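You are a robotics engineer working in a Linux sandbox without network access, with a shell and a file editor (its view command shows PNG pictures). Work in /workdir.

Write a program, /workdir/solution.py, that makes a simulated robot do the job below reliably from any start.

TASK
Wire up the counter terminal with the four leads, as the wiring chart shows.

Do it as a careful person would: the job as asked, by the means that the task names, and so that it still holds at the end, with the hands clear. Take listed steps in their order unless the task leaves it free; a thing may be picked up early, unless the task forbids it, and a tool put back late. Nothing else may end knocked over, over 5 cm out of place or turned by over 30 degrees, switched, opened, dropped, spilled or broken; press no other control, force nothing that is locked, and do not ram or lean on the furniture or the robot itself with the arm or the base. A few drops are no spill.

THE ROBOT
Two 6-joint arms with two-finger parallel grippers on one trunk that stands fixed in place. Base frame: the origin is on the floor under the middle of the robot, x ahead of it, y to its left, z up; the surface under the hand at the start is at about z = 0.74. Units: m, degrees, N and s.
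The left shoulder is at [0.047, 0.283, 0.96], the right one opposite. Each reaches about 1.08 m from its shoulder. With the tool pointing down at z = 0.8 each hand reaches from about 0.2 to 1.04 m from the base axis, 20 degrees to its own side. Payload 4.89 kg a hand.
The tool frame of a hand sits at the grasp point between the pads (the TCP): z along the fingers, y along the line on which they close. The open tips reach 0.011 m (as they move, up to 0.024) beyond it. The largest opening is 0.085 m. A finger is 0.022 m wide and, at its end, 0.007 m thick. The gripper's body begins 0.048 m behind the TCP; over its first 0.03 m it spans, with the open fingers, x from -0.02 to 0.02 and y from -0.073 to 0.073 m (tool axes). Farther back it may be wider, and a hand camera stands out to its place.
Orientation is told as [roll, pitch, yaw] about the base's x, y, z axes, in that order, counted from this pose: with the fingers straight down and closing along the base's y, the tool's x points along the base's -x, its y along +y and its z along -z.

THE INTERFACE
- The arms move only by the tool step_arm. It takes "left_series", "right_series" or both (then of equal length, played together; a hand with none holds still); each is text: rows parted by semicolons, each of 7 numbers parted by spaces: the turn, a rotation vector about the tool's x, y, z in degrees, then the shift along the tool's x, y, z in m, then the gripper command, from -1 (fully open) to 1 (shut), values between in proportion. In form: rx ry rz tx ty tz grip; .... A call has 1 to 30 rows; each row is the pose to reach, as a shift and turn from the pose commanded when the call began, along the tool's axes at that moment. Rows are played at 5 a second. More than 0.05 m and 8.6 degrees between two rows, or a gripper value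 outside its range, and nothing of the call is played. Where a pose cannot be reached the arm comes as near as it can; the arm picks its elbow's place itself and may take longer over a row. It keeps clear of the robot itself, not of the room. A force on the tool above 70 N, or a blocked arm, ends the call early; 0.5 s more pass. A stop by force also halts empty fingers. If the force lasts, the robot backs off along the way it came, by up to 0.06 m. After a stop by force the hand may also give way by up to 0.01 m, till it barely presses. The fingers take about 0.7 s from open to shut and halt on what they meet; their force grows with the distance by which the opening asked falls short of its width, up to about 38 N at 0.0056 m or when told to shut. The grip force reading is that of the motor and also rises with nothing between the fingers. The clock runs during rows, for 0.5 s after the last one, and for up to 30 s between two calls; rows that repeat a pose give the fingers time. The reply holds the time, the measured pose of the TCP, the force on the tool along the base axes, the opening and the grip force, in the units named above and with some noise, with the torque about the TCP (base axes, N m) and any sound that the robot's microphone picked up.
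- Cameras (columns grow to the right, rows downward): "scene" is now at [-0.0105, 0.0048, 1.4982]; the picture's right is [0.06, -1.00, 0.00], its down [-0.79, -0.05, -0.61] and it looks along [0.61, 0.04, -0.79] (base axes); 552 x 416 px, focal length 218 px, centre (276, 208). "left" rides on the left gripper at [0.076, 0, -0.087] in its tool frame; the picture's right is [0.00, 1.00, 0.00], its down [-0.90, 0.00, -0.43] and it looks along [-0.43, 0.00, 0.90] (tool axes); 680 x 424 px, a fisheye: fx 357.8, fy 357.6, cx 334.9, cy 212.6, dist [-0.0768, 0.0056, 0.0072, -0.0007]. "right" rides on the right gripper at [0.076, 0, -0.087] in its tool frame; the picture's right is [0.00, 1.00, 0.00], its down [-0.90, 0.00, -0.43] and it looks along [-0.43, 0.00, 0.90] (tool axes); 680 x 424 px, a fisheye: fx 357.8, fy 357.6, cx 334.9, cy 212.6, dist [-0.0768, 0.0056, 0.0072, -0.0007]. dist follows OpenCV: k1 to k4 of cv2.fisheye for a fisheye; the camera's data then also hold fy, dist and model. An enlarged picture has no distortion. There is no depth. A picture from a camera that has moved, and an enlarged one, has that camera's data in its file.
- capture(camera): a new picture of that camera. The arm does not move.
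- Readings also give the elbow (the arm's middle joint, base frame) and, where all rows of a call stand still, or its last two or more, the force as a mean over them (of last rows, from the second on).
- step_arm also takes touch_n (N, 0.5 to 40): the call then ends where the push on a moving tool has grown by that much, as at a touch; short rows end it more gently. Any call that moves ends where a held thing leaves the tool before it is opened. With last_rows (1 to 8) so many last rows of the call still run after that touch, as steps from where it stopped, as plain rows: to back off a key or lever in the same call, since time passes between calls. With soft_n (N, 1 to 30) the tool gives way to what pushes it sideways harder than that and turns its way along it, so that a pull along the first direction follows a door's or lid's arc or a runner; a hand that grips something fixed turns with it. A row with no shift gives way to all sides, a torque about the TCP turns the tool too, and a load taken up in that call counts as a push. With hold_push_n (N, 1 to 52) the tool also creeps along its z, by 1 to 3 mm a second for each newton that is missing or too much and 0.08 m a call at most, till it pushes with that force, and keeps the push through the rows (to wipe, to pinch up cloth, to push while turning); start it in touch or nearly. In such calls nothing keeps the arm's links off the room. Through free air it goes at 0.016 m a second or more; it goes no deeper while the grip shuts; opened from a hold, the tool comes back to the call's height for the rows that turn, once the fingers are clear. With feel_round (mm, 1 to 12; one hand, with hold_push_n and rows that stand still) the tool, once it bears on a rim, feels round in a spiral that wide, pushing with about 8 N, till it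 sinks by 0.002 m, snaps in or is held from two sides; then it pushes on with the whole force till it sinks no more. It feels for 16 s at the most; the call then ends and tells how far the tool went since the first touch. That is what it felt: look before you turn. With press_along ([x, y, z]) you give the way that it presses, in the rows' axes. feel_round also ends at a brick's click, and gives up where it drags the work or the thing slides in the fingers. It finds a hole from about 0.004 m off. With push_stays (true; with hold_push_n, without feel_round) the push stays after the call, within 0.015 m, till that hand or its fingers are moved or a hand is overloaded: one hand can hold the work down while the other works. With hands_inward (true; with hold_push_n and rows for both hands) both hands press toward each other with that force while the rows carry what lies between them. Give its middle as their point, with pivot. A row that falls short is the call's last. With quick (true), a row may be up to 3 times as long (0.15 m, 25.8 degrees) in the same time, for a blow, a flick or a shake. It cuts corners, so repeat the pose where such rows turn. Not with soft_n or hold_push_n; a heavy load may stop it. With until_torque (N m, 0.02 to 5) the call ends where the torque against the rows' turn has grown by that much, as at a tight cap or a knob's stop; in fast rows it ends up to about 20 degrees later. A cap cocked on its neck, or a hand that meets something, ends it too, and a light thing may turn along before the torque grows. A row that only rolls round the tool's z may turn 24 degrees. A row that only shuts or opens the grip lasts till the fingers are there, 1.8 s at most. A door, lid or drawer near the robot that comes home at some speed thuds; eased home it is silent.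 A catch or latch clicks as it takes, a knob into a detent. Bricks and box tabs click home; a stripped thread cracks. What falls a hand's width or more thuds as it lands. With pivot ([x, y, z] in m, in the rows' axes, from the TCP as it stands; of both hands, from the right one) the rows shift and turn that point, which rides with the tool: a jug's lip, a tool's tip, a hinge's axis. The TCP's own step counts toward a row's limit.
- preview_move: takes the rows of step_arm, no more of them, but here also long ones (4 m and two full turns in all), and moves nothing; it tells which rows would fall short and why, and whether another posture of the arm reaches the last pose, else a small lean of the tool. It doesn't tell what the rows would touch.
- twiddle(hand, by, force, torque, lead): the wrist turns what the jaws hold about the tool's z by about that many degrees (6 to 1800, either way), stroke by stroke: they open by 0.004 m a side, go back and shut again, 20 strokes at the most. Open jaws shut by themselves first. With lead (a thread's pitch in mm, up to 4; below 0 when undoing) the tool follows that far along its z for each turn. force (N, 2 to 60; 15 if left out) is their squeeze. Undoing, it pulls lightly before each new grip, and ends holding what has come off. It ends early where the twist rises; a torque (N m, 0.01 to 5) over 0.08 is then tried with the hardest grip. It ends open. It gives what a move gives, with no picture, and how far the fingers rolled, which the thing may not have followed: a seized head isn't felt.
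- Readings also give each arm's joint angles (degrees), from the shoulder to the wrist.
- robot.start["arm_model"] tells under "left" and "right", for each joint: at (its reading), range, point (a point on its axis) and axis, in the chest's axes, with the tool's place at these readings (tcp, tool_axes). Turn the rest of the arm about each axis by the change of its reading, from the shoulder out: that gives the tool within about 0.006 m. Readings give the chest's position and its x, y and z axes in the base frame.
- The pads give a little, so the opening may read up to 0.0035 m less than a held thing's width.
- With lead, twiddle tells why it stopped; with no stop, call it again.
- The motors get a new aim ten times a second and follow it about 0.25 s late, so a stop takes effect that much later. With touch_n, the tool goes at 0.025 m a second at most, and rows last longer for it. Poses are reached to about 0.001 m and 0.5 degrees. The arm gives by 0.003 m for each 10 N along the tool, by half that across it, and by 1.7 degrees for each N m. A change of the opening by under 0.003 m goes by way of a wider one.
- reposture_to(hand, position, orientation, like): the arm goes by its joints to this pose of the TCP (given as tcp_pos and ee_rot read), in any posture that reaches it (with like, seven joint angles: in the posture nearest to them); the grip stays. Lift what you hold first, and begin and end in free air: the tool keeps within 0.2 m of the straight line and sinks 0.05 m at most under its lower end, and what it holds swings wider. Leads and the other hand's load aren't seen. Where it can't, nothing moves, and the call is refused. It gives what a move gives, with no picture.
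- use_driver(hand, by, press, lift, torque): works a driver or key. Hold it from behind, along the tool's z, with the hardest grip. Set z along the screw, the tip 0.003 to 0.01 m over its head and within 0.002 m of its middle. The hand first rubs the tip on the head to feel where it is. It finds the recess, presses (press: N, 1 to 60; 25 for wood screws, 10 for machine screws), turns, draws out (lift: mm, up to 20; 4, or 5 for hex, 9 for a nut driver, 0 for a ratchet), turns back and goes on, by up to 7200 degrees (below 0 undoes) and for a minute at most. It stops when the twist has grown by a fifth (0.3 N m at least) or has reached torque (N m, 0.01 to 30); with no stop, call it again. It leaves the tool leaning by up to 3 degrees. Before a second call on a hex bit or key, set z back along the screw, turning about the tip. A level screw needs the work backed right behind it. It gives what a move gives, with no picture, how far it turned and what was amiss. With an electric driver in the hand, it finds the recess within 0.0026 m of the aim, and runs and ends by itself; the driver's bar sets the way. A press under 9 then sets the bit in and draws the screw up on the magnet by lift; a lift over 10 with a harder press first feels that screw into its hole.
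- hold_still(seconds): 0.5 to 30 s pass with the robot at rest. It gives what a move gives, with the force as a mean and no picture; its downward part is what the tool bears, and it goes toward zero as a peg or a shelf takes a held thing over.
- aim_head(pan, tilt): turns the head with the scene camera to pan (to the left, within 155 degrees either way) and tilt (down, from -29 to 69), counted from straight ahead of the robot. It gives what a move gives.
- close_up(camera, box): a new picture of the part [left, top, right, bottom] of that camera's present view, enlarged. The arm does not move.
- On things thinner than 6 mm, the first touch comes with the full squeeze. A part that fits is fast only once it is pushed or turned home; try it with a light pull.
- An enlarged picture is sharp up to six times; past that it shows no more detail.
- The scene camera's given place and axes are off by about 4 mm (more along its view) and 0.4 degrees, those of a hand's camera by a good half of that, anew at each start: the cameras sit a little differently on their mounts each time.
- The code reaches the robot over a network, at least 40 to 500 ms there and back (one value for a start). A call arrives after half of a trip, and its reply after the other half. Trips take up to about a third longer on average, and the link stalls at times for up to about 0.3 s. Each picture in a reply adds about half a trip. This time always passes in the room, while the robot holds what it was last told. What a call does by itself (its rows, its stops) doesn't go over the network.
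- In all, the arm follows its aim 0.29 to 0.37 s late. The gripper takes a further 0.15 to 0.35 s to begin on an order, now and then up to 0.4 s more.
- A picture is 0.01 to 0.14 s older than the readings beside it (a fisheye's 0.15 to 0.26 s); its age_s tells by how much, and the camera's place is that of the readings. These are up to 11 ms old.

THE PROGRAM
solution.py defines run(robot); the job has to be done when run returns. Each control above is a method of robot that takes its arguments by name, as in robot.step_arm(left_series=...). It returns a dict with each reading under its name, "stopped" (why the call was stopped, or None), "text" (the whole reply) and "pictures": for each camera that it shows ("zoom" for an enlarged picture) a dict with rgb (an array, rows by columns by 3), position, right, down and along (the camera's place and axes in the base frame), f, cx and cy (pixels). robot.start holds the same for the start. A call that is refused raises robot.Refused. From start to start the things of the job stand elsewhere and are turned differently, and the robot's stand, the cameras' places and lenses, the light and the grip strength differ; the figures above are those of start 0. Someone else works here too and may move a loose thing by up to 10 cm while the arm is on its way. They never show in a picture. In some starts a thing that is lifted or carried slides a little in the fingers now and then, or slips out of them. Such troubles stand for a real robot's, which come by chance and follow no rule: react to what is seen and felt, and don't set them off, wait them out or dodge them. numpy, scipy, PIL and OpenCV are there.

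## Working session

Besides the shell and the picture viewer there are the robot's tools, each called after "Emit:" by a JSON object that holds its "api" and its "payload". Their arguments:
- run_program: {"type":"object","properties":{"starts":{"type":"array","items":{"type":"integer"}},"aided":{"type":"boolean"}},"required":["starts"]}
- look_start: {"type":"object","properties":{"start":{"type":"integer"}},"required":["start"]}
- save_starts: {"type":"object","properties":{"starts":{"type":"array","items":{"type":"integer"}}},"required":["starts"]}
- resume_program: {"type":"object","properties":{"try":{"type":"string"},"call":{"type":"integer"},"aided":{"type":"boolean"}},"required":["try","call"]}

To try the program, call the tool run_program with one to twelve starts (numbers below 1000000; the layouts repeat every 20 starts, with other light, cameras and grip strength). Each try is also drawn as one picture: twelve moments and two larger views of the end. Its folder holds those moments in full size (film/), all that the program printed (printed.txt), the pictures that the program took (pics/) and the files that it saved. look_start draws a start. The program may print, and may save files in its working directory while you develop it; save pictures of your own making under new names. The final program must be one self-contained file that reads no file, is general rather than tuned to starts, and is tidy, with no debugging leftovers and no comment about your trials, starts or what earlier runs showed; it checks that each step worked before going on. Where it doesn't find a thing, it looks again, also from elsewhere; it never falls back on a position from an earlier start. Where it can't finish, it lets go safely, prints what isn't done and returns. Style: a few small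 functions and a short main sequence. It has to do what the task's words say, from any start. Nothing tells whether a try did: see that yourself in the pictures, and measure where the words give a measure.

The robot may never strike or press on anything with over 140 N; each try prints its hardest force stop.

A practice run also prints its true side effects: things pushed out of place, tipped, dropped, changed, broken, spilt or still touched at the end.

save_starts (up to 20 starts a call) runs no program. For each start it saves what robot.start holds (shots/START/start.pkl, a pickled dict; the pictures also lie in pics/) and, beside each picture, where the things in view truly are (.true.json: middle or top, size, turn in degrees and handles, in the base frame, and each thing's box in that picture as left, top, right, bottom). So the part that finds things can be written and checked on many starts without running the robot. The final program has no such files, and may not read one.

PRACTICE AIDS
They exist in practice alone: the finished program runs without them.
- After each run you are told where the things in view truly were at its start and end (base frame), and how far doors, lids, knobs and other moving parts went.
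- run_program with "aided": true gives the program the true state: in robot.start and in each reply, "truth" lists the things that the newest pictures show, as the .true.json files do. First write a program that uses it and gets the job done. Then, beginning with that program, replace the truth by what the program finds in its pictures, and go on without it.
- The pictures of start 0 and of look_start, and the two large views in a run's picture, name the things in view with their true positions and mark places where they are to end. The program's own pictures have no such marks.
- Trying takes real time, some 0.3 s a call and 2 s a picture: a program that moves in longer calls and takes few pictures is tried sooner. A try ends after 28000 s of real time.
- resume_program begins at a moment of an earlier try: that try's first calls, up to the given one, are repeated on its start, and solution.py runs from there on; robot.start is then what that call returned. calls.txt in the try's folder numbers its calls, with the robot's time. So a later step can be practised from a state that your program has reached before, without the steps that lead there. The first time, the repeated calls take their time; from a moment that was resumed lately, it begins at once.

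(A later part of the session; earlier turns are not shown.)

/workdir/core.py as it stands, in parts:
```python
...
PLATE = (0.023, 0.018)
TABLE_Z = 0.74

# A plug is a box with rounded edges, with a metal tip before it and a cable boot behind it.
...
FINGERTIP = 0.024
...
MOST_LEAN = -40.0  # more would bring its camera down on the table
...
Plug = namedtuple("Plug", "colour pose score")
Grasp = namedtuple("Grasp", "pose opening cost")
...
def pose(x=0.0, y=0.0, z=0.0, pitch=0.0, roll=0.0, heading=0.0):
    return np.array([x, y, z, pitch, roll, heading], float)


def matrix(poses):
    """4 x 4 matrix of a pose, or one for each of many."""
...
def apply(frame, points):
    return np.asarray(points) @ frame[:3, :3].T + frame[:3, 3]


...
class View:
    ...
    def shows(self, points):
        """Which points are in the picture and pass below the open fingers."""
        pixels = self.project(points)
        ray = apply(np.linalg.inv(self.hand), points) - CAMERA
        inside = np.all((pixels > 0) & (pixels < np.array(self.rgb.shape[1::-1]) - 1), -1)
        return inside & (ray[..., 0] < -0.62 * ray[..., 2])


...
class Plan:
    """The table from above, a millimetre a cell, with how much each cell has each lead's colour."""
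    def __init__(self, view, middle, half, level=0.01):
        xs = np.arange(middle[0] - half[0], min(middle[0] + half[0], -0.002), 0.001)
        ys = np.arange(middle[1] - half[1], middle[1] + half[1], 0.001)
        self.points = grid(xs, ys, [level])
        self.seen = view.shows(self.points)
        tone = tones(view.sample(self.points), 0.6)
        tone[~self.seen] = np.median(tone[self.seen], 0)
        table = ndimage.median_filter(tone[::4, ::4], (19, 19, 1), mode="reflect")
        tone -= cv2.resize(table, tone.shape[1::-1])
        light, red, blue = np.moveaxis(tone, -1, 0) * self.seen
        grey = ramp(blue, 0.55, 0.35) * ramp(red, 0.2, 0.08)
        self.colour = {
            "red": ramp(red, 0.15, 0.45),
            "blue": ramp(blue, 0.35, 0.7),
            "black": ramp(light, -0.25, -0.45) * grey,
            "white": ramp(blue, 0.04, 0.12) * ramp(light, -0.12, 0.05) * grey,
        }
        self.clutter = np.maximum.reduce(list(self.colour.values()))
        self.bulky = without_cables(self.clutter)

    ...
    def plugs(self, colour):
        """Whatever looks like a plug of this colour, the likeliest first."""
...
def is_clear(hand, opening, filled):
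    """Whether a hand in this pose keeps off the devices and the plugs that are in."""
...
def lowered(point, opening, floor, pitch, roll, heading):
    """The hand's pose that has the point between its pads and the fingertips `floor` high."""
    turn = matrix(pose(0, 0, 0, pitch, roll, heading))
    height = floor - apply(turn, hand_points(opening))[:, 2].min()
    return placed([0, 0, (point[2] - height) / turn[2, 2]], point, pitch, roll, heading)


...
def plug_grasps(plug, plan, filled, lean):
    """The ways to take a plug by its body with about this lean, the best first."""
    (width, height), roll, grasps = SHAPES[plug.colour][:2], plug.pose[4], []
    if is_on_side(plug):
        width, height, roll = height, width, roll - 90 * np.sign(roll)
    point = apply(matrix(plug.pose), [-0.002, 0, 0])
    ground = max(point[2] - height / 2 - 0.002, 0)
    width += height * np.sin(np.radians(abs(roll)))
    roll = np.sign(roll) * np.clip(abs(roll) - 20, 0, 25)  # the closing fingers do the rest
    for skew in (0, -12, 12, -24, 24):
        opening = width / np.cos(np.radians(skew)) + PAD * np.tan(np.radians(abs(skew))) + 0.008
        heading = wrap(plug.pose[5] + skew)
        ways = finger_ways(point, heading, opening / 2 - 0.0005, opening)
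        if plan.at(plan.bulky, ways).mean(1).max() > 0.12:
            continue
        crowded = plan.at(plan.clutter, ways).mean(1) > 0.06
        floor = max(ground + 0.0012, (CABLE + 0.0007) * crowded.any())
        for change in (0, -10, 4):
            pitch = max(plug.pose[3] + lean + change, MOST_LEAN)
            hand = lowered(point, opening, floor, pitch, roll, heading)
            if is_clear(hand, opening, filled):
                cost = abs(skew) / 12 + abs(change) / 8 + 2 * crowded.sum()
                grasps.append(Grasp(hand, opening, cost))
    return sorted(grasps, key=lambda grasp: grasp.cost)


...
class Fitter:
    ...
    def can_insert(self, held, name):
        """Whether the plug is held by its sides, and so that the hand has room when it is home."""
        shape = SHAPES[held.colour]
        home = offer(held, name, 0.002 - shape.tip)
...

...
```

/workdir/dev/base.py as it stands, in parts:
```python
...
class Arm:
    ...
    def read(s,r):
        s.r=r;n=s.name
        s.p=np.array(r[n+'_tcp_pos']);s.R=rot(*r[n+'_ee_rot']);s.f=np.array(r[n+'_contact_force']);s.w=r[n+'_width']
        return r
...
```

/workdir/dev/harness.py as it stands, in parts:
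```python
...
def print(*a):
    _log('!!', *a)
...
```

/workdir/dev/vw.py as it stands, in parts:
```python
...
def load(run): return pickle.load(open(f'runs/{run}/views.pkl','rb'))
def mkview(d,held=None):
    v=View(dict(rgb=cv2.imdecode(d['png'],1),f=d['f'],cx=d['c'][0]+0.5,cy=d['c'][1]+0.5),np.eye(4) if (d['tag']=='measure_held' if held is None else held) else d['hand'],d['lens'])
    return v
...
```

View /workdir/v/a.png

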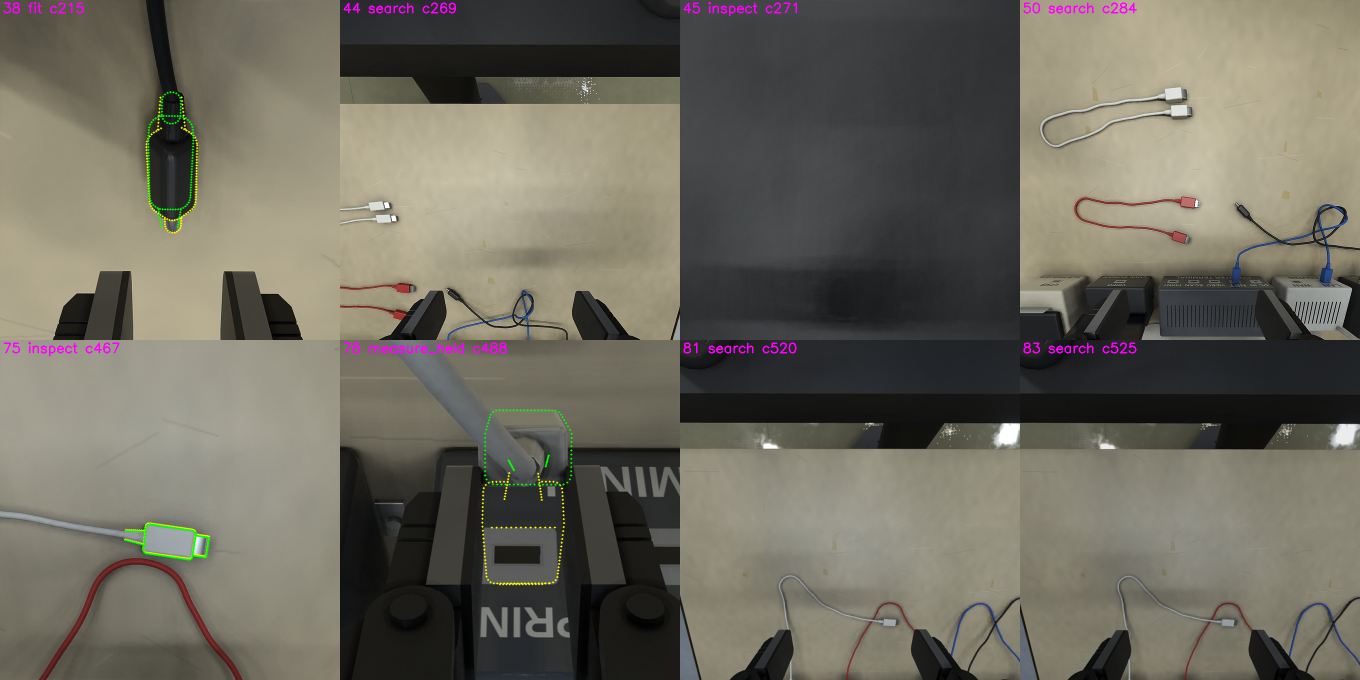

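```bash
cd /workdir && grep -h "measure_held" runs/01[456]_*/log.txt | sed -E 's/.*\] (black|blue|red|white) \[([^]]*)\].* sc ([0-9.]+).*/\2 \3/' | python3 -c "
import sys,numpy as np
np.set_printoptions(precision=2,suppress=True,linewidth=200)
A=np.loadtxt(sys.stdin);print(len(A),np.sort(A[:,6])[:16],np.sort(A[:,2])[:16],np.sort(A[:,0])[:10])"
python3 - <<'E'
s=open('core.py').read()
def rep(a,b,n=1):
    global s
    assert s.count(a)==n,(s.count(a),a)
    s=s.replace(a,b)
rep("TABLE_Z = 0.74\n","TABLE_Z, TABLE_FRONT, TABLE_SIDE = 0.74, -0.51, 0.58\n")
rep('''        self.seen = view.shows(self.points)
''','''        self.seen = view.shows(self.points) & np.outer(xs > TABLE_FRONT, np.abs(ys) < TABLE_SIDE)
''')
rep('''        for change in (0, -10, 4):
            pitch = max(plug.pose[3] + lean + change, MOST_LEAN)
            hand = lowered(point, opening, floor, pitch, roll, heading)
            if is_clear(hand, opening, filled):
                cost = abs(skew) / 12 + abs(change) / 8 + 2 * crowded.sum()
''','''        for change, share in product((0, -10, 4), (1, 0.5, 0) if roll else (1,)):
            pitch = max(plug.pose[3] + lean + change, MOST_LEAN)
            hand = lowered(point, opening, floor, pitch, share * roll, heading)
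            beyond_tips = -FINGERTIP - apply(np.linalg.inv(matrix(hand)), point)[2]
            if beyond_tips < 0.0035 and is_clear(hand, opening, filled):
                cost = abs(skew) / 12 + abs(change) / 8 + 2 * crowded.sum() - share
''')
rep('''        """Whether the plug is held by its sides, and so that the hand has room when it is home."""
''','''        """Whether the plug is held well by its sides, and the hand has room when it is home."""
''')
rep('''        return (held.score > 0.3 and -0.003 < self.arm.width - shape.width < 0.0012
''','''        is_seen = held.score > max(0.37 - 0.03 * self.failures[held.colour], 0.25)
        return (is_seen and -0.003 < self.arm.width - shape.width < 0.0012
                and held.pose[2] > -FINGERTIP - 0.0055
''')
open('core.py','w').write(s)
E
awk 'length>100' core.py; cat > dev/t12.py <<'E'
from dev.vw import *
for run,a,b,lean in (('016_start317',37,38,-20),('016_start317',40,41,-27),('016_start300',75,76,-27),('016_start300',75,76,-20),('015_start209',63,64,-20),('015_start209',63,64,-27),('015_start216',58,59,-27)):
    V=load(run);pl=Plug(*V[b]['fits'][0]['out']);plan=Plan(mkview(V[a]),pl.pose,(.1,.1));g=plug_grasps(pl,plan,set(),lean)
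    print(run,b,len(g),[(k.pose[2:]*[1e3,1,1,1],round(float(k.cost),1)) for k in g[:2]])
for run,i,c,m in(('016_start317',44,'black',[-.37,.19]),('016_start300',81,'white',[-.37,-.19])):
    print([(p.pose[:2]*1000,p.score) for p in Plan(mkview(load(run)[i]),m,(.3,.32),.006).plugs(c)])
E
python3 -m dev.t12
```

```text
273 [0.33 0.35 0.36 0.37 0.4  0.41 0.41 0.41 0.41 0.42 0.42 0.42 0.42 0.42 0.42 0.42] [-32.7 -30.8 -29.4 -26.9 -26.5 -26.4 -26.1 -25.8 -25.8 -25.7 -25.4 -25.4 -25.2 -25.1 -25.1 -25.1] [-3.6 -3.4 -2.4 -2.1 -1.9 -1.7 -1.4 -1.4 -1.3 -1.3]
016_start317 38 30 [(array([  33. ,  -19.1,   12.4, -143.1]), -0.5), (array([  28.9,  -19.1,    0. , -143.1]), 0.0)]
016_start317 41 45 [(array([  30.2,  -27.3,   -5.7, -140.7]), -1.0), (array([  29.3,  -27.3,   -2.8, -140.7]), -0.5)]
016_start300 76 4 [(array([ 30.4, -23.4,   0. ,  70.4]), 2.5), (array([ 30.4, -23.4,   0. ,  94.4]), 2.5)]
016_start300 76 10 [(array([ 30.6, -20.4,   0. ,  82.4]), 1.0), (array([ 30.4, -16.4,   0. ,  82.4]), 1.5)]
015_start209 64 15 [(array([  27.2,  -20. ,   -0. , -114.1]), -1.0), (array([  27. ,  -16. ,   -0. , -114.1]), -0.5)]
015_start209 64 15 [(array([  27.3,  -27. ,   -0. , -114.1]), -1.0), (array([  27.3,  -23. ,   -0. , -114.1]), -0.5)]
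015_start216 59 15 [(array([ 27. , -27.6,   0. , 118.8]), -1.0), (array([ 27. , -23.6,   0. , 118.8]), -0.5)]
[]
[(array([-181.,  -97.]), np.float32(0.58106196))]
```

```bash
cd /workdir && python3 - <<'E'
s=open('core.py').read()
a='''crowded.sum() - share
                grasps.append(Grasp(hand, opening, cost))
'''
assert s.count(a)==1
s=s.replace(a,'''crowded.sum() - share
                grasps.append(Grasp(hand, opening, cost + 400 * max(beyond_tips + 0.001, 0)))
''')
open('core.py','w').write(s)
E
python3 -m dev.t12 | cut -c1-90; sed -n '/^class Fitter/,$p' core.py | sed -n '/def can_insert/,$p'; cp core.py solution.py; cp core.py dev/core_v5.py
```

```text
016_start317 38 30 [(array([  33. ,  -19.1,   12.4, -143.1]), -0.0), (array([  28.9,  -19.
016_start317 41 45 [(array([  30.2,  -27.3,   -5.7, -140.7]), -0.9), (array([  29.3,  -27.
016_start300 76 4 [(array([ 30.4, -23.4,   0. ,  70.4]), 4.2), (array([ 30.4, -23.4,   0. 
016_start300 76 10 [(array([ 30.6, -20.4,   0. ,  82.4]), 2.6), (array([ 30.4, -16.4,   0.
015_start209 64 15 [(array([  27.2,  -20. ,   -0. , -114.1]), -1.0), (array([  27. ,  -16.
015_start209 64 15 [(array([  27.3,  -27. ,   -0. , -114.1]), -1.0), (array([  27.3,  -23.
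015_start216 59 15 [(array([ 27. , -27.6,   0. , 118.8]), -0.4), (array([ 27. , -23.6,   0
[]
[(array([-181.,  -97.]), np.float32(0.58106196))]
    def can_insert(self, held, name):
        """Whether the plug is held well by its sides, and the hand has room when it is home."""
        shape = SHAPES[held.colour]
        home = offer(held, name, 0.002 - shape.tip)
        is_seen = held.score > max(0.37 - 0.03 * self.failures[held.colour], 0.25)
        return (is_seen and -0.003 < self.arm.width - shape.width < 0.0012
                and held.pose[2] > -FINGERTIP - 0.0055
                and MOST_LEAN < home[3] and is_clear(home, shape.width + 0.008, self.filled))

    def press(self, **options):
        """Push the held plug toward the devices."""
        forward = [float(value) for value in self.arm.hand[0, :3] * [-1, 1, -1]]
        self.arm.play([self.arm.aim] * 6, hold_push_n=20, press_along=forward, **options)

    def insert(self, held, name):
        """Feel the plug into the socket and push it home. Returns whether it snapped in."""
        arm, tip = self.arm, SHAPES[held.colour].tip
        ready, home = offer(held, name, 0.007), offer(held, name, -tip)
        arm.move(offer(held, name, 0.02), step=0.01)
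        arm.heard = arm.heard.replace("snap", "")
        if not arm.move(ready, step=0.004, touch_n=4):
            arm.trim(ready)
            arm.move(home, step=0.001, touch_n=3)
        if arm.error(home)[0] > -tip - 0.008:
            self.press(feel_round=5)
        if "snap" not in arm.heard:
            arm.move(arm.aim - pose(x=0.025), step=0.004)
        return "snap" in arm.heard

    def seated(self, name):
        """The right plug as it sits in this socket, seen from above, or None."""
        place = seat(name)
        view = self.arm.look_from([-0.09, place[1], 0.24], place[:3], 12, pitch=-10)
        plug = Plug(SOCKETS[name].colour, place, 0)
        plug = fit_plug([view], plug, pose(0.002, 0.001, 0.0005, 1, 0, 3))
        return plug if plug.score > 0.45 else None

    def confirm(self, name):
        """Note whether the socket has its plug, and push one that stands out home again."""
        plug = self.seated(name)
        self.filled.discard(name)
        if plug is None:
            return
        self.filled.add(name)
        if plug.pose[0] < seat(name)[0] - 0.0015:
            point = apply(matrix(plug.pose), [-0.002, 0, 0])
            hand = placed([0, 0, 0.004 - FINGERTIP], point, LEAN)
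            grasp = Grasp(hand, SHAPES[plug.colour].width + 0.011, 0)
            self.arm.travel(hand + pose(z=0.055), grasp.opening)
            self.descend(grasp, f"plug in {name}")
            self.arm.move(hand - pose(y=point[1] - SOCKETS[name].y))
            self.press()
            self.let_go()
            if self.seated(name) is None:
                self.filled.remove(name)

    def fit(self, plug, name, plan):
        """Plug it in. A second attempt leans the hand more, a third moves the plug elsewhere."""
        arm, attempt = self.arm, self.failures[plug.colour] % 3
        plug, near, view = inspect(arm, plug)
        grasp, lean = None, LEAN - 7 * attempt
        if attempt < 2:
            grasp = first_in_reach(arm, plug_grasps(plug, near, self.filled, lean))
        if grasp:
            arm.travel(grasp.pose + pose(z=0.055), grasp.opening)
            plug = locate([view, arm.look(plug.pose[:3], 16)], plug)
            grasp = first_in_reach(arm, plug_grasps(plug, near, self.filled, lean))
        roll = self.tipping_roll(plug) if is_on_side(plug) else 0
        if grasp is None or roll is None:
            return self.draw_out(plug, plan)
        held = self.pick(plug, grasp)
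        for _ in range(0 if roll else 2):
            arm.move(offer(held, name, 0.035) + pose(z=0.016), step=0.02, settle=3)
            held = self.measure_held(held)
            if self.can_insert(held, name) and self.insert(held, name):
                self.let_go()
                return self.confirm(name)
        plug.pose[5] = grasp.pose[5]
        return self.put_back(held, plug, roll)

    def get_clear(self):
        """Set down whatever the hand still holds and get clear of the table."""
        arm = self.arm
        if arm.opening == 0 and arm.width > 0.001 and arm.aim[2] > 0.04:
            with suppress(Trouble):
                arm.move(np.r_[min(arm.aim[0], -0.09), arm.aim[1:]], step=0.005, touch_n=15)
                arm.move(np.r_[arm.aim[:2], 0.028, arm.aim[3:]], step=0.004, touch_n=3)
        if arm.aim[2] < TRAVEL_Z:
            with suppress(Trouble):
                self.let_go()

    def recover(self, trouble):
        print(f"Trying again: {trouble}.")
        self.get_clear()

    def wire(self):
        """Plug in all loose plugs of this side, changing leads where one keeps giving trouble."""
        for _ in range(24):
            wanted = [colour for colour in self.colours
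                      if self.open_sockets(colour) and self.failures[colour] < 12]
            if not wanted:
                return
            fewest = min(self.failures[colour] // 6 for colour in wanted)
            wanted = [colour for colour in wanted if self.failures[colour] // 6 == fewest]
            colour, name = wanted[0], None
            try:
                plugs, plan = self.search(wanted)
                plug, name = self.choose(plugs)
                colour = plug.colour
                self.fit(plug, name, plan)
            except Trouble as trouble:
                self.recover(trouble)
            self.failures[colour] = 0 if name in self.filled else self.failures[colour] + 1
            if "pop" in self.arm.heard or name is None:
                self.check()

    def check(self):
        """Look again at this side's sockets, as a later step may have pulled on a lead."""
        self.arm.heard = ""
        for name in sum((CHART[colour] for colour in self.colours), ()):
            try:
                self.confirm(name)
            except Trouble as trouble:
                self.recover(trouble)


def run(robot):
    arms = [Arm(robot, side) for side in LEADS_OF_HAND]
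    wanted, filled = {name for pair in CHART.values() for name in pair}, set()
    fitters = [Fitter(arm, filled) for arm in arms]
    try:
        survey(arms)
        steps = (Fitter.lay_out, Fitter.wire, Fitter.check)
        for _ in range(3):
            for step, fitter in product(steps, fitters):
                step(fitter)
                fitter.arm.park()
            if filled == wanted:
                break
            steps = (Fitter.wire, Fitter.check)
    except (Trouble, robot.Refused) as trouble:
        print(f"Giving up: {trouble}.")
        for fitter in fitters:
            with suppress(Trouble, robot.Refused):
                fitter.get_clear()
                fitter.arm.park()
    for name in sorted(wanted - filled):
        print(f"Not done: the {SOCKETS[name].colour} lead is not in {name}.")
```

```bash
cd /workdir && cmp core.py solution.py && wc -l solution.py && sed -n 1,400p solution.py
```

```text
1065 solution.py
"""Wire up the counter terminal with its four leads, as the wiring chart shows.

The hand cameras find the row of sockets and are calibrated on it. From then on all places are in
the row's frame: the origin lies on the table under the terminal's VIDEO socket, x points into the
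devices, y to the left and z up. A pose is [x, y, z, pitch, roll, heading] in m and degrees; with
zero angles a plug lies flat and faces the devices, and a hand points down with its camera behind.
"""
from collections import namedtuple
from contextlib import suppress
from functools import cached_property
from itertools import product

import cv2
import numpy as np
from scipy import ndimage
from scipy.optimize import least_squares
from scipy.spatial import ConvexHull
from scipy.spatial.transform import Rotation

# The wiring chart: the left and the right socket of each lead.
CHART = {
    "blue": ("router LAN", "terminal NET"),
    "black": ("battery 12 V", "terminal DC IN"),
    "red": ("terminal VIDEO", "screen VIDEO"),
    "white": ("terminal PRINT", "printer USB"),
}
LEADS_OF_HAND = {"left": ("blue", "black"), "right": ("red", "white")}

# Each socket's place along the row, the plug that fits, and its device's shade against its plate.
Socket = namedtuple("Socket", "y colour shade")
SOCKETS = {
    "battery 24 V": Socket(0.383, "black", 0.2),
    "battery 12 V": Socket(0.327, "black", 0.2),
    "router LAN": Socket(0.235, "blue", 1.15),
    "router WAN": Socket(0.175, "blue", 1.15),
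    "terminal DC IN": Socket(0.088, "black", 0.5),
    "terminal NET": Socket(0.044, "blue", 0.5),
    "terminal VIDEO": Socket(0.0, "red", 0.5),
    "terminal SCAN": Socket(-0.044, "white", 0.5),
    "terminal PRINT": Socket(-0.088, "white", 0.5),
    "screen VIDEO": Socket(-0.2, "red", 0.2),
    "printer USB": Socket(-0.335, "white", 1.15),
}
SOCKET_Z = 0.04
PLATE = (0.023, 0.018)
TABLE_Z, TABLE_FRONT, TABLE_SIDE = 0.74, -0.51, 0.58

# A plug is a box with rounded edges, with a metal tip before it and a cable boot behind it.
Shape = namedtuple("Shape", "width height rounding tip tip_width tip_height")
SHAPES = {
    "black": Shape(0.013, 0.013, 0.0044, 0.010, 0.0055, 0.0055),
    "blue": Shape(0.015, 0.014, 0.0022, 0.013, 0.0117, 0.008),
    "red": Shape(0.020, 0.012, 0.0022, 0.009, 0.014, 0.0045),
    "white": Shape(0.017, 0.012, 0.0022, 0.009, 0.012, 0.0045),
}
BODY, BOOT, CABLE = 0.03, 0.012, 0.004
STEP, HALF = 0.005, 48  # a lead is traced in such steps, so many of them from a plug to its middle

CAMERA = np.array([-0.076, 0.0, 0.087])  # in the hand's frame, as is all that follows
CAMERA_PITCH = 25.5
FINGERTIP = 0.024
PAD = 0.022
OPEN = 0.085
LEAN = -20.0  # the pitch of a hand that plugs in, which keeps it clear of the devices
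MOST_LEAN = -40.0  # more would bring its camera down on the table
TRAVEL_Z = 0.15

# Where the two halves of a lead are laid out before the wiring: those of the lead that is wired
# first clear of the devices, those of the other one beyond the loop that the first will make.
# A lead may stay as it lies if the counted points from each end are all beyond the limit.
Lanes = namedtuple("Lanes", "inner outer limit counted")
NEAR_LANES, FAR_LANES = Lanes(-0.11, -0.165, -0.07, 12), Lanes(-0.315, -0.37, -0.265, 40)

Plug = namedtuple("Plug", "colour pose score")
Grasp = namedtuple("Grasp", "pose opening cost")


class Trouble(Exception):
    """A step did not work; the hand has to let go and look again."""


# ---------------------------------------------------------------- geometry

def pose(x=0.0, y=0.0, z=0.0, pitch=0.0, roll=0.0, heading=0.0):
    return np.array([x, y, z, pitch, roll, heading], float)


def matrix(poses):
    """4 x 4 matrix of a pose, or one for each of many."""
    poses = np.asarray(poses, float)
    result = np.tile(np.eye(4), poses.shape[:-1] + (1, 1))
    result[..., :3, :3] = Rotation.from_euler("yxz", poses[..., 3:], degrees=True).as_matrix()
    result[..., :3, 3] = poses[..., :3]
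    return result


def pose_of(frame):
    return np.r_[frame[:3, 3], Rotation.from_matrix(frame[:3, :3]).as_euler("yxz", degrees=True)]


def apply(frame, points):
    return np.asarray(points) @ frame[:3, :3].T + frame[:3, 3]


def placed(local, at, pitch=0.0, roll=0.0, heading=0.0):
    """The pose with these angles that brings its own point `local` to the place `at`."""
    result = pose(0, 0, 0, pitch, roll, heading)
    result[:3] = np.asarray(at) - apply(matrix(result), local)
    return result


def grid(xs, ys, zs):
    return np.stack(np.meshgrid(xs, ys, zs, indexing="ij"), -1).squeeze()


def wrap(angle):
    return (angle + 180) % 360 - 180


def bearing(vector):
    return np.degrees(np.arctan2(vector[1], vector[0]))


def unit(vectors):
    return vectors / np.linalg.norm(vectors, axis=-1, keepdims=True)


def direction(heading):
    return np.stack([np.cos(np.radians(heading)), np.sin(np.radians(heading))], -1)


def ramp(value, zero, one):
    return np.clip((value - zero) / (one - zero), 0, 1)


# ---------------------------------------------------------------- arms and cameras

def tones(rgb, blur):
    """Lightness, redness and blueness, on a scale on which the light only adds a constant."""
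    mixing = np.float32([[1 / 3, 1 / 3, 1 / 3], [1, -1, 0], [-1, 0, 1]])
    return np.log(cv2.GaussianBlur(np.float32(rgb), (0, 0), blur) + 8) @ mixing.T


def edge_map(rgb, doubt=0):
    """How clear an edge each pixel has, as a vector at twice the edge's angle.

    `doubt` weighs against soft edges, as those of shadows are.
    """
    down, right = np.gradient(tones(rgb, 1.2) * np.float32([1, 1, 1.5]), axis=(0, 1))
    vectors = np.stack([(right ** 2 - down ** 2).sum(2), 2 * (right * down).sum(2)], -1)
    strength = (right ** 2 + down ** 2).sum(2)
    soft = sum(cv2.GaussianBlur(slope, (0, 0), 6) ** 2 for slope in (down, right)).sum(2)
    return vectors / (np.maximum(strength, doubt * soft)[..., None] + 0.012 ** 2)


class View:
    """An enlarged picture of a hand's camera."""

    def __init__(self, picture, hand, lens):
        self.rgb = np.ascontiguousarray(picture["rgb"])
        self.focal = picture["f"]
        self.centre = np.array([picture["cx"], picture["cy"]]) - 0.5
        self.hand, self.lens = hand, lens
        self.eye = (hand @ lens)[:3, 3]

    @cached_property
    def edges(self):
        return edge_map(self.rgb)

    def project(self, points, mount=np.eye(4)):
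        seen = apply(np.linalg.inv(self.hand @ mount @ self.lens), points)
        return self.centre + self.focal * seen[..., :2] / np.maximum(seen[..., 2:], 0.02)

    def sample(self, points, image=None):
        image = self.rgb if image is None else image
        return cv2.remap(image, self.project(points).astype(np.float32), None, cv2.INTER_LINEAR,
                         borderMode=cv2.BORDER_REPLICATE)

    def shows(self, points):
        """Which points are in the picture and pass below the open fingers."""
        pixels = self.project(points)
        ray = apply(np.linalg.inv(self.hand), points) - CAMERA
        inside = np.all((pixels > 0) & (pixels < np.array(self.rgb.shape[1::-1]) - 1), -1)
        return inside & (ray[..., 0] < -0.62 * ray[..., 2])


class Arm:
    """One arm, moved by poses in the row's frame."""

    def __init__(self, robot, side):
        self.robot, self.side = robot, side
        self.sign = 1 if side == "left" else -1
        self.frame = np.eye(4)  # takes places from the base frame to the row's
        self.mount = np.eye(4)  # the camera's offset on its mount
        self.reply = robot.start
        self.opening = OPEN
        self.aim = pose_of(self.hand)
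        self.heard = ""

    @property
    def hand(self):
        measured = np.eye(4)
        angles = self.reply[self.side + "_ee_rot"]
        measured[:3, :3] = Rotation.from_euler("xyz", angles, degrees=True).as_matrix()
        measured[:3, 3] = self.reply[self.side + "_tcp_pos"]
        return self.frame @ measured

    @property
    def width(self):
        return self.reply[self.side + "_width"]

    def error(self, wanted):
        error = pose_of(self.hand) - wanted
        error[3:] = wrap(error[3:])
        return error

    def resync(self):
        self.aim = self.aim + self.error(self.aim)

    def series(self, poses):
        """The rows that lead through these poses, as an argument for step_arm."""
        flip = np.array([-1, 1, -1])
        rows = []
        for step in np.linalg.inv(matrix(self.aim)) @ matrix(poses):
            turn = Rotation.from_matrix(step[:3, :3]).as_rotvec(degrees=True)
            row = [*turn * flip, *step[:3, 3] * flip, 1 - 2 * self.opening / OPEN]
            rows.append(" ".join(f"{value:.5f}" for value in row))
        return {self.side + "_series": "; ".join(rows)}

    def play(self, poses, **options):
        """One call of step_arm. Returns why it was stopped, or None."""
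        self.reply = self.robot.step_arm(**self.series(poses), **options)
        start, self.aim = self.aim, np.array(poses[-1])
        stopped = self.reply["stopped"]
        self.heard += self.reply["text"].partition("heard:")[2].partition("\n")[0]
        if stopped:
            self.aim = (start + self.aim) / 2
        if stopped or np.any(np.abs(self.error(self.aim)) > [0.004] * 3 + [1.5] * 3):
            self.resync()
        return stopped

    def move(self, *waypoints, step=0.04, settle=0, **options):
        """Go straight from waypoint to waypoint. Returns whether a touch ended the move."""
        poses = [self.aim]
        for goal in waypoints:
            way = goal - poses[-1]
            rows = max(np.linalg.norm(way[:3]) / step, np.abs(way[3:]).sum() / 8, 1)
            poses += list(np.linspace(poses[-1], goal, int(np.ceil(rows)) + 1)[1:])
        poses = poses[1:] + poses[-1:] * settle
        for first in range(0, len(poses), 20):
            stopped = self.play(poses[first:first + 20], **options)
            if stopped and "as was asked" in stopped:
                return True
            if stopped:
                raise Trouble(stopped)
        return False

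    def trim(self, goal):
        """Take out what the last move left of an error."""
        for _ in range(3):
            error = self.error(goal)
            if np.any(np.abs(error) > [0.008] * 3 + [3] * 3):
                raise Trouble(f"the {self.side} hand fell short of its goal")
            error[np.abs(error) < [0.0007] * 3 + [0.5] * 3] = 0
            if not error.any():
                break
            self.play([self.aim - error] * 2)
            self.aim = np.array(goal)

    def travel(self, goal, opening=OPEN):
        """Go to the goal with an empty hand, over the top of the devices."""
        over = [np.r_[end[:2], max(end[2], TRAVEL_Z), end[3:]] for end in (self.aim, goal)]
        if self.aim[2] < TRAVEL_Z - 0.005:
            self.move(over[0], step=0.02)
        self.opening = opening
        self.move(over[1], goal, settle=3)

    def grip(self, opening):
        self.opening = opening
        self.play([self.aim] * 3)

    def reaches(self, *goals):
        way = [*np.linspace(self.aim, goals[0], 9)[1:], *goals[1:]]
        return "fall short" not in self.robot.preview_move(**self.series(way))["text"]

    def park(self):
        self.travel(pose_of(self.frame @ matrix(pose(0.42, 0.52 * self.sign, 1.1))))

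    def look(self, point, spread):
        """An enlarged picture that reaches about `spread` degrees to each side of the point."""
        camera = self.robot.start["pictures"][self.side]
        size = np.array(camera["rgb"].shape[1::-1])
        axes = self.hand @ matrix(pose(*CAMERA, pitch=-CAMERA_PITCH))
        down, right, back = apply(np.linalg.inv(axes), point)
        off_axis = np.array([right, down]) / max(np.hypot(right, down), 1e-9)
        angle = np.arctan2(np.hypot(right, down), -back)
        middle = [camera["cx"], camera["cy"]] + camera["f"] * angle * off_axis
        middle = np.clip(middle, 20, size - 20)
        half = np.minimum(camera["f"] * np.radians(spread), np.minimum(middle, size - middle))
        box = [int(value) for value in np.r_[middle - half, middle + half]]
        picture = self.robot.close_up(camera=self.side, box=box)["pictures"]["zoom"]
        given = np.eye(4)
        given[:3] = np.stack([picture[key] for key in ("right", "down", "along", "position")], 1)
        return View(picture, self.hand, self.mount @ np.linalg.inv(self.hand) @ self.frame @ given)

    def look_from(self, eye, point, spread, **angles):
        self.travel(placed(CAMERA, eye, **angles))
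        return self.look(point, spread)


# ---------------------------------------------------------------- the row of sockets

def socket_match(view, row, socket, reach, pixel):
    """How much the row's front looks like this socket, up to `reach` (y, z) from its place."""
    def front(half_y, half_z):
        ys, zs = (np.arange(-round(half / pixel), round(half / pixel) + 1) * pixel
                  for half in (half_y, half_z))
        return grid([0.0], ys, zs)

    _, y, z = np.abs(np.moveaxis(front(0.014, 0.011), -1, 0))
    shape = SHAPES[socket.colour]
    plate = np.maximum(y - PLATE[0] / 2, z - PLATE[1] / 2)
    hole = np.maximum(y - shape.tip_width / 2, z - shape.tip_height / 2)
    if socket.colour == "black":
        hole = np.hypot(y, z) - shape.tip_width / 2
    edge = (pixel / 2, -pixel / 2)
    template = (1 - socket.shade) * ramp(plate, *edge) - ramp(hole - 0.0005, *edge)
    points = front(0.014 + reach[0], 0.011 + reach[1]) + [0, socket.y, SOCKET_Z]
    grey = view.sample(apply(row, points)).mean(2)
    grey += 2 * (np.indices(grey.shape).sum(0) % 2)  # so that a blank patch matches nothing
    return cv2.matchTemplate(np.float32(grey), np.float32(template), cv2.TM_CCOEFF_NORMED)


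def find_row(view):
    """The row's rough pose in the base frame, or None if the picture does not show it."""
    xs, ys = np.arange(0.56, 1.0, 0.002), np.arange(-300, 301) / 1000
    matches = []
    for socket in SOCKETS.values():
        match = [socket_match(view, matrix(pose(x, 0, TABLE_Z)), socket, (0.3, 0), 0.001)
                 for x in xs]
        match = ndimage.maximum_filter(np.squeeze(match) ** 3, 5)
        matches.append(ndimage.gaussian_filter(match, 1))
    best, found = 2.5, None
    for heading in np.arange(-20, 20.1, 0.5):
        cos, sin = direction(heading)
        total = sum(ndimage.shift(match, (socket.y * sin / 0.002, socket.y * (1 - cos) / 0.001),
                                  order=0) for match, socket in zip(matches, SOCKETS.values()))
        if total.max() > best:
            i, j = np.unravel_index(total.argmax(), total.shape)
            best, found = total.max(), pose(xs[i], ys[j], TABLE_Z, heading=heading)
    return found


def sight_sockets(view, row):
    """(view, place in the row, pixel) of each socket that the picture shows clearly."""
    pixel, reach, sightings = 0.0002, 0.012, []
    for socket in SOCKETS.values():
        match = socket_match(view, matrix(row), socket, (reach, reach), pixel)
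        i, j = np.unravel_index(match[1:-1, 1:-1].argmax(), np.subtract(match.shape, 2))
        if match[i + 1, j + 1] < max(0.85, match.max()):
            continue
        peak = [(low - high) / (2 * (low - 2 * top + high))
                for low, top, high in (match[i:i + 3, j + 1], match[i + 1, j:j + 3])]
        place = np.array([0, socket.y, SOCKET_Z])
        seen = place + np.r_[0, (np.add([i, j], peak) + 1) * pixel - reach]
        sightings.append((view, place, view.project(apply(matrix(row), seen))))
    return sightings


def adjust(row, sightings):
    """The row's pose and the cameras' offsets that best explain each hand's sightings."""
    def unpack(values):
        mounts = [matrix(placed(CAMERA, CAMERA + offset[:3] / 1000, *offset[3:] / 10))
                  for offset in values[4:].reshape(-1, 6)]
        return row + pose(*values[:3] / 1000, heading=values[3] / 10), mounts

    def misfit(values):
        moved, mounts = unpack(values)
        frame = matrix(moved)
        errors = [(view.project(apply(frame, place), mount) - pixel) / 0.5
                  for mount, seen in zip(mounts, sightings) for view, place, pixel in seen]
        return np.concatenate(errors + [values[:4] / 20, values[4:] / 2])

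    start = np.zeros(4 + 6 * len(sightings))
    return unpack(least_squares(misfit, start, loss="soft_l1", f_scale=2).x)


def survey(arms):
    """Find the row, calibrate both cameras on it and put both arms into its frame."""
    for arm in arms:
        arm.park()
    for x, y in ((0.42, 0.0), (0.54, 0.0), (0.42, 0.2), (0.42, -0.2), (0.3, 0.0)):
        row = find_row(arms[0].look_from([x, y, 0.98], [x + 0.35, y, 0.78], 33, pitch=-38))
        if row is not None:
            break
    else:
        raise Trouble("the row of sockets was not found")
    sightings = [[] for _ in arms]
    for arm, seen in zip(arms, sightings):
        for y, distance, height, pitch, roll, heading in (
```

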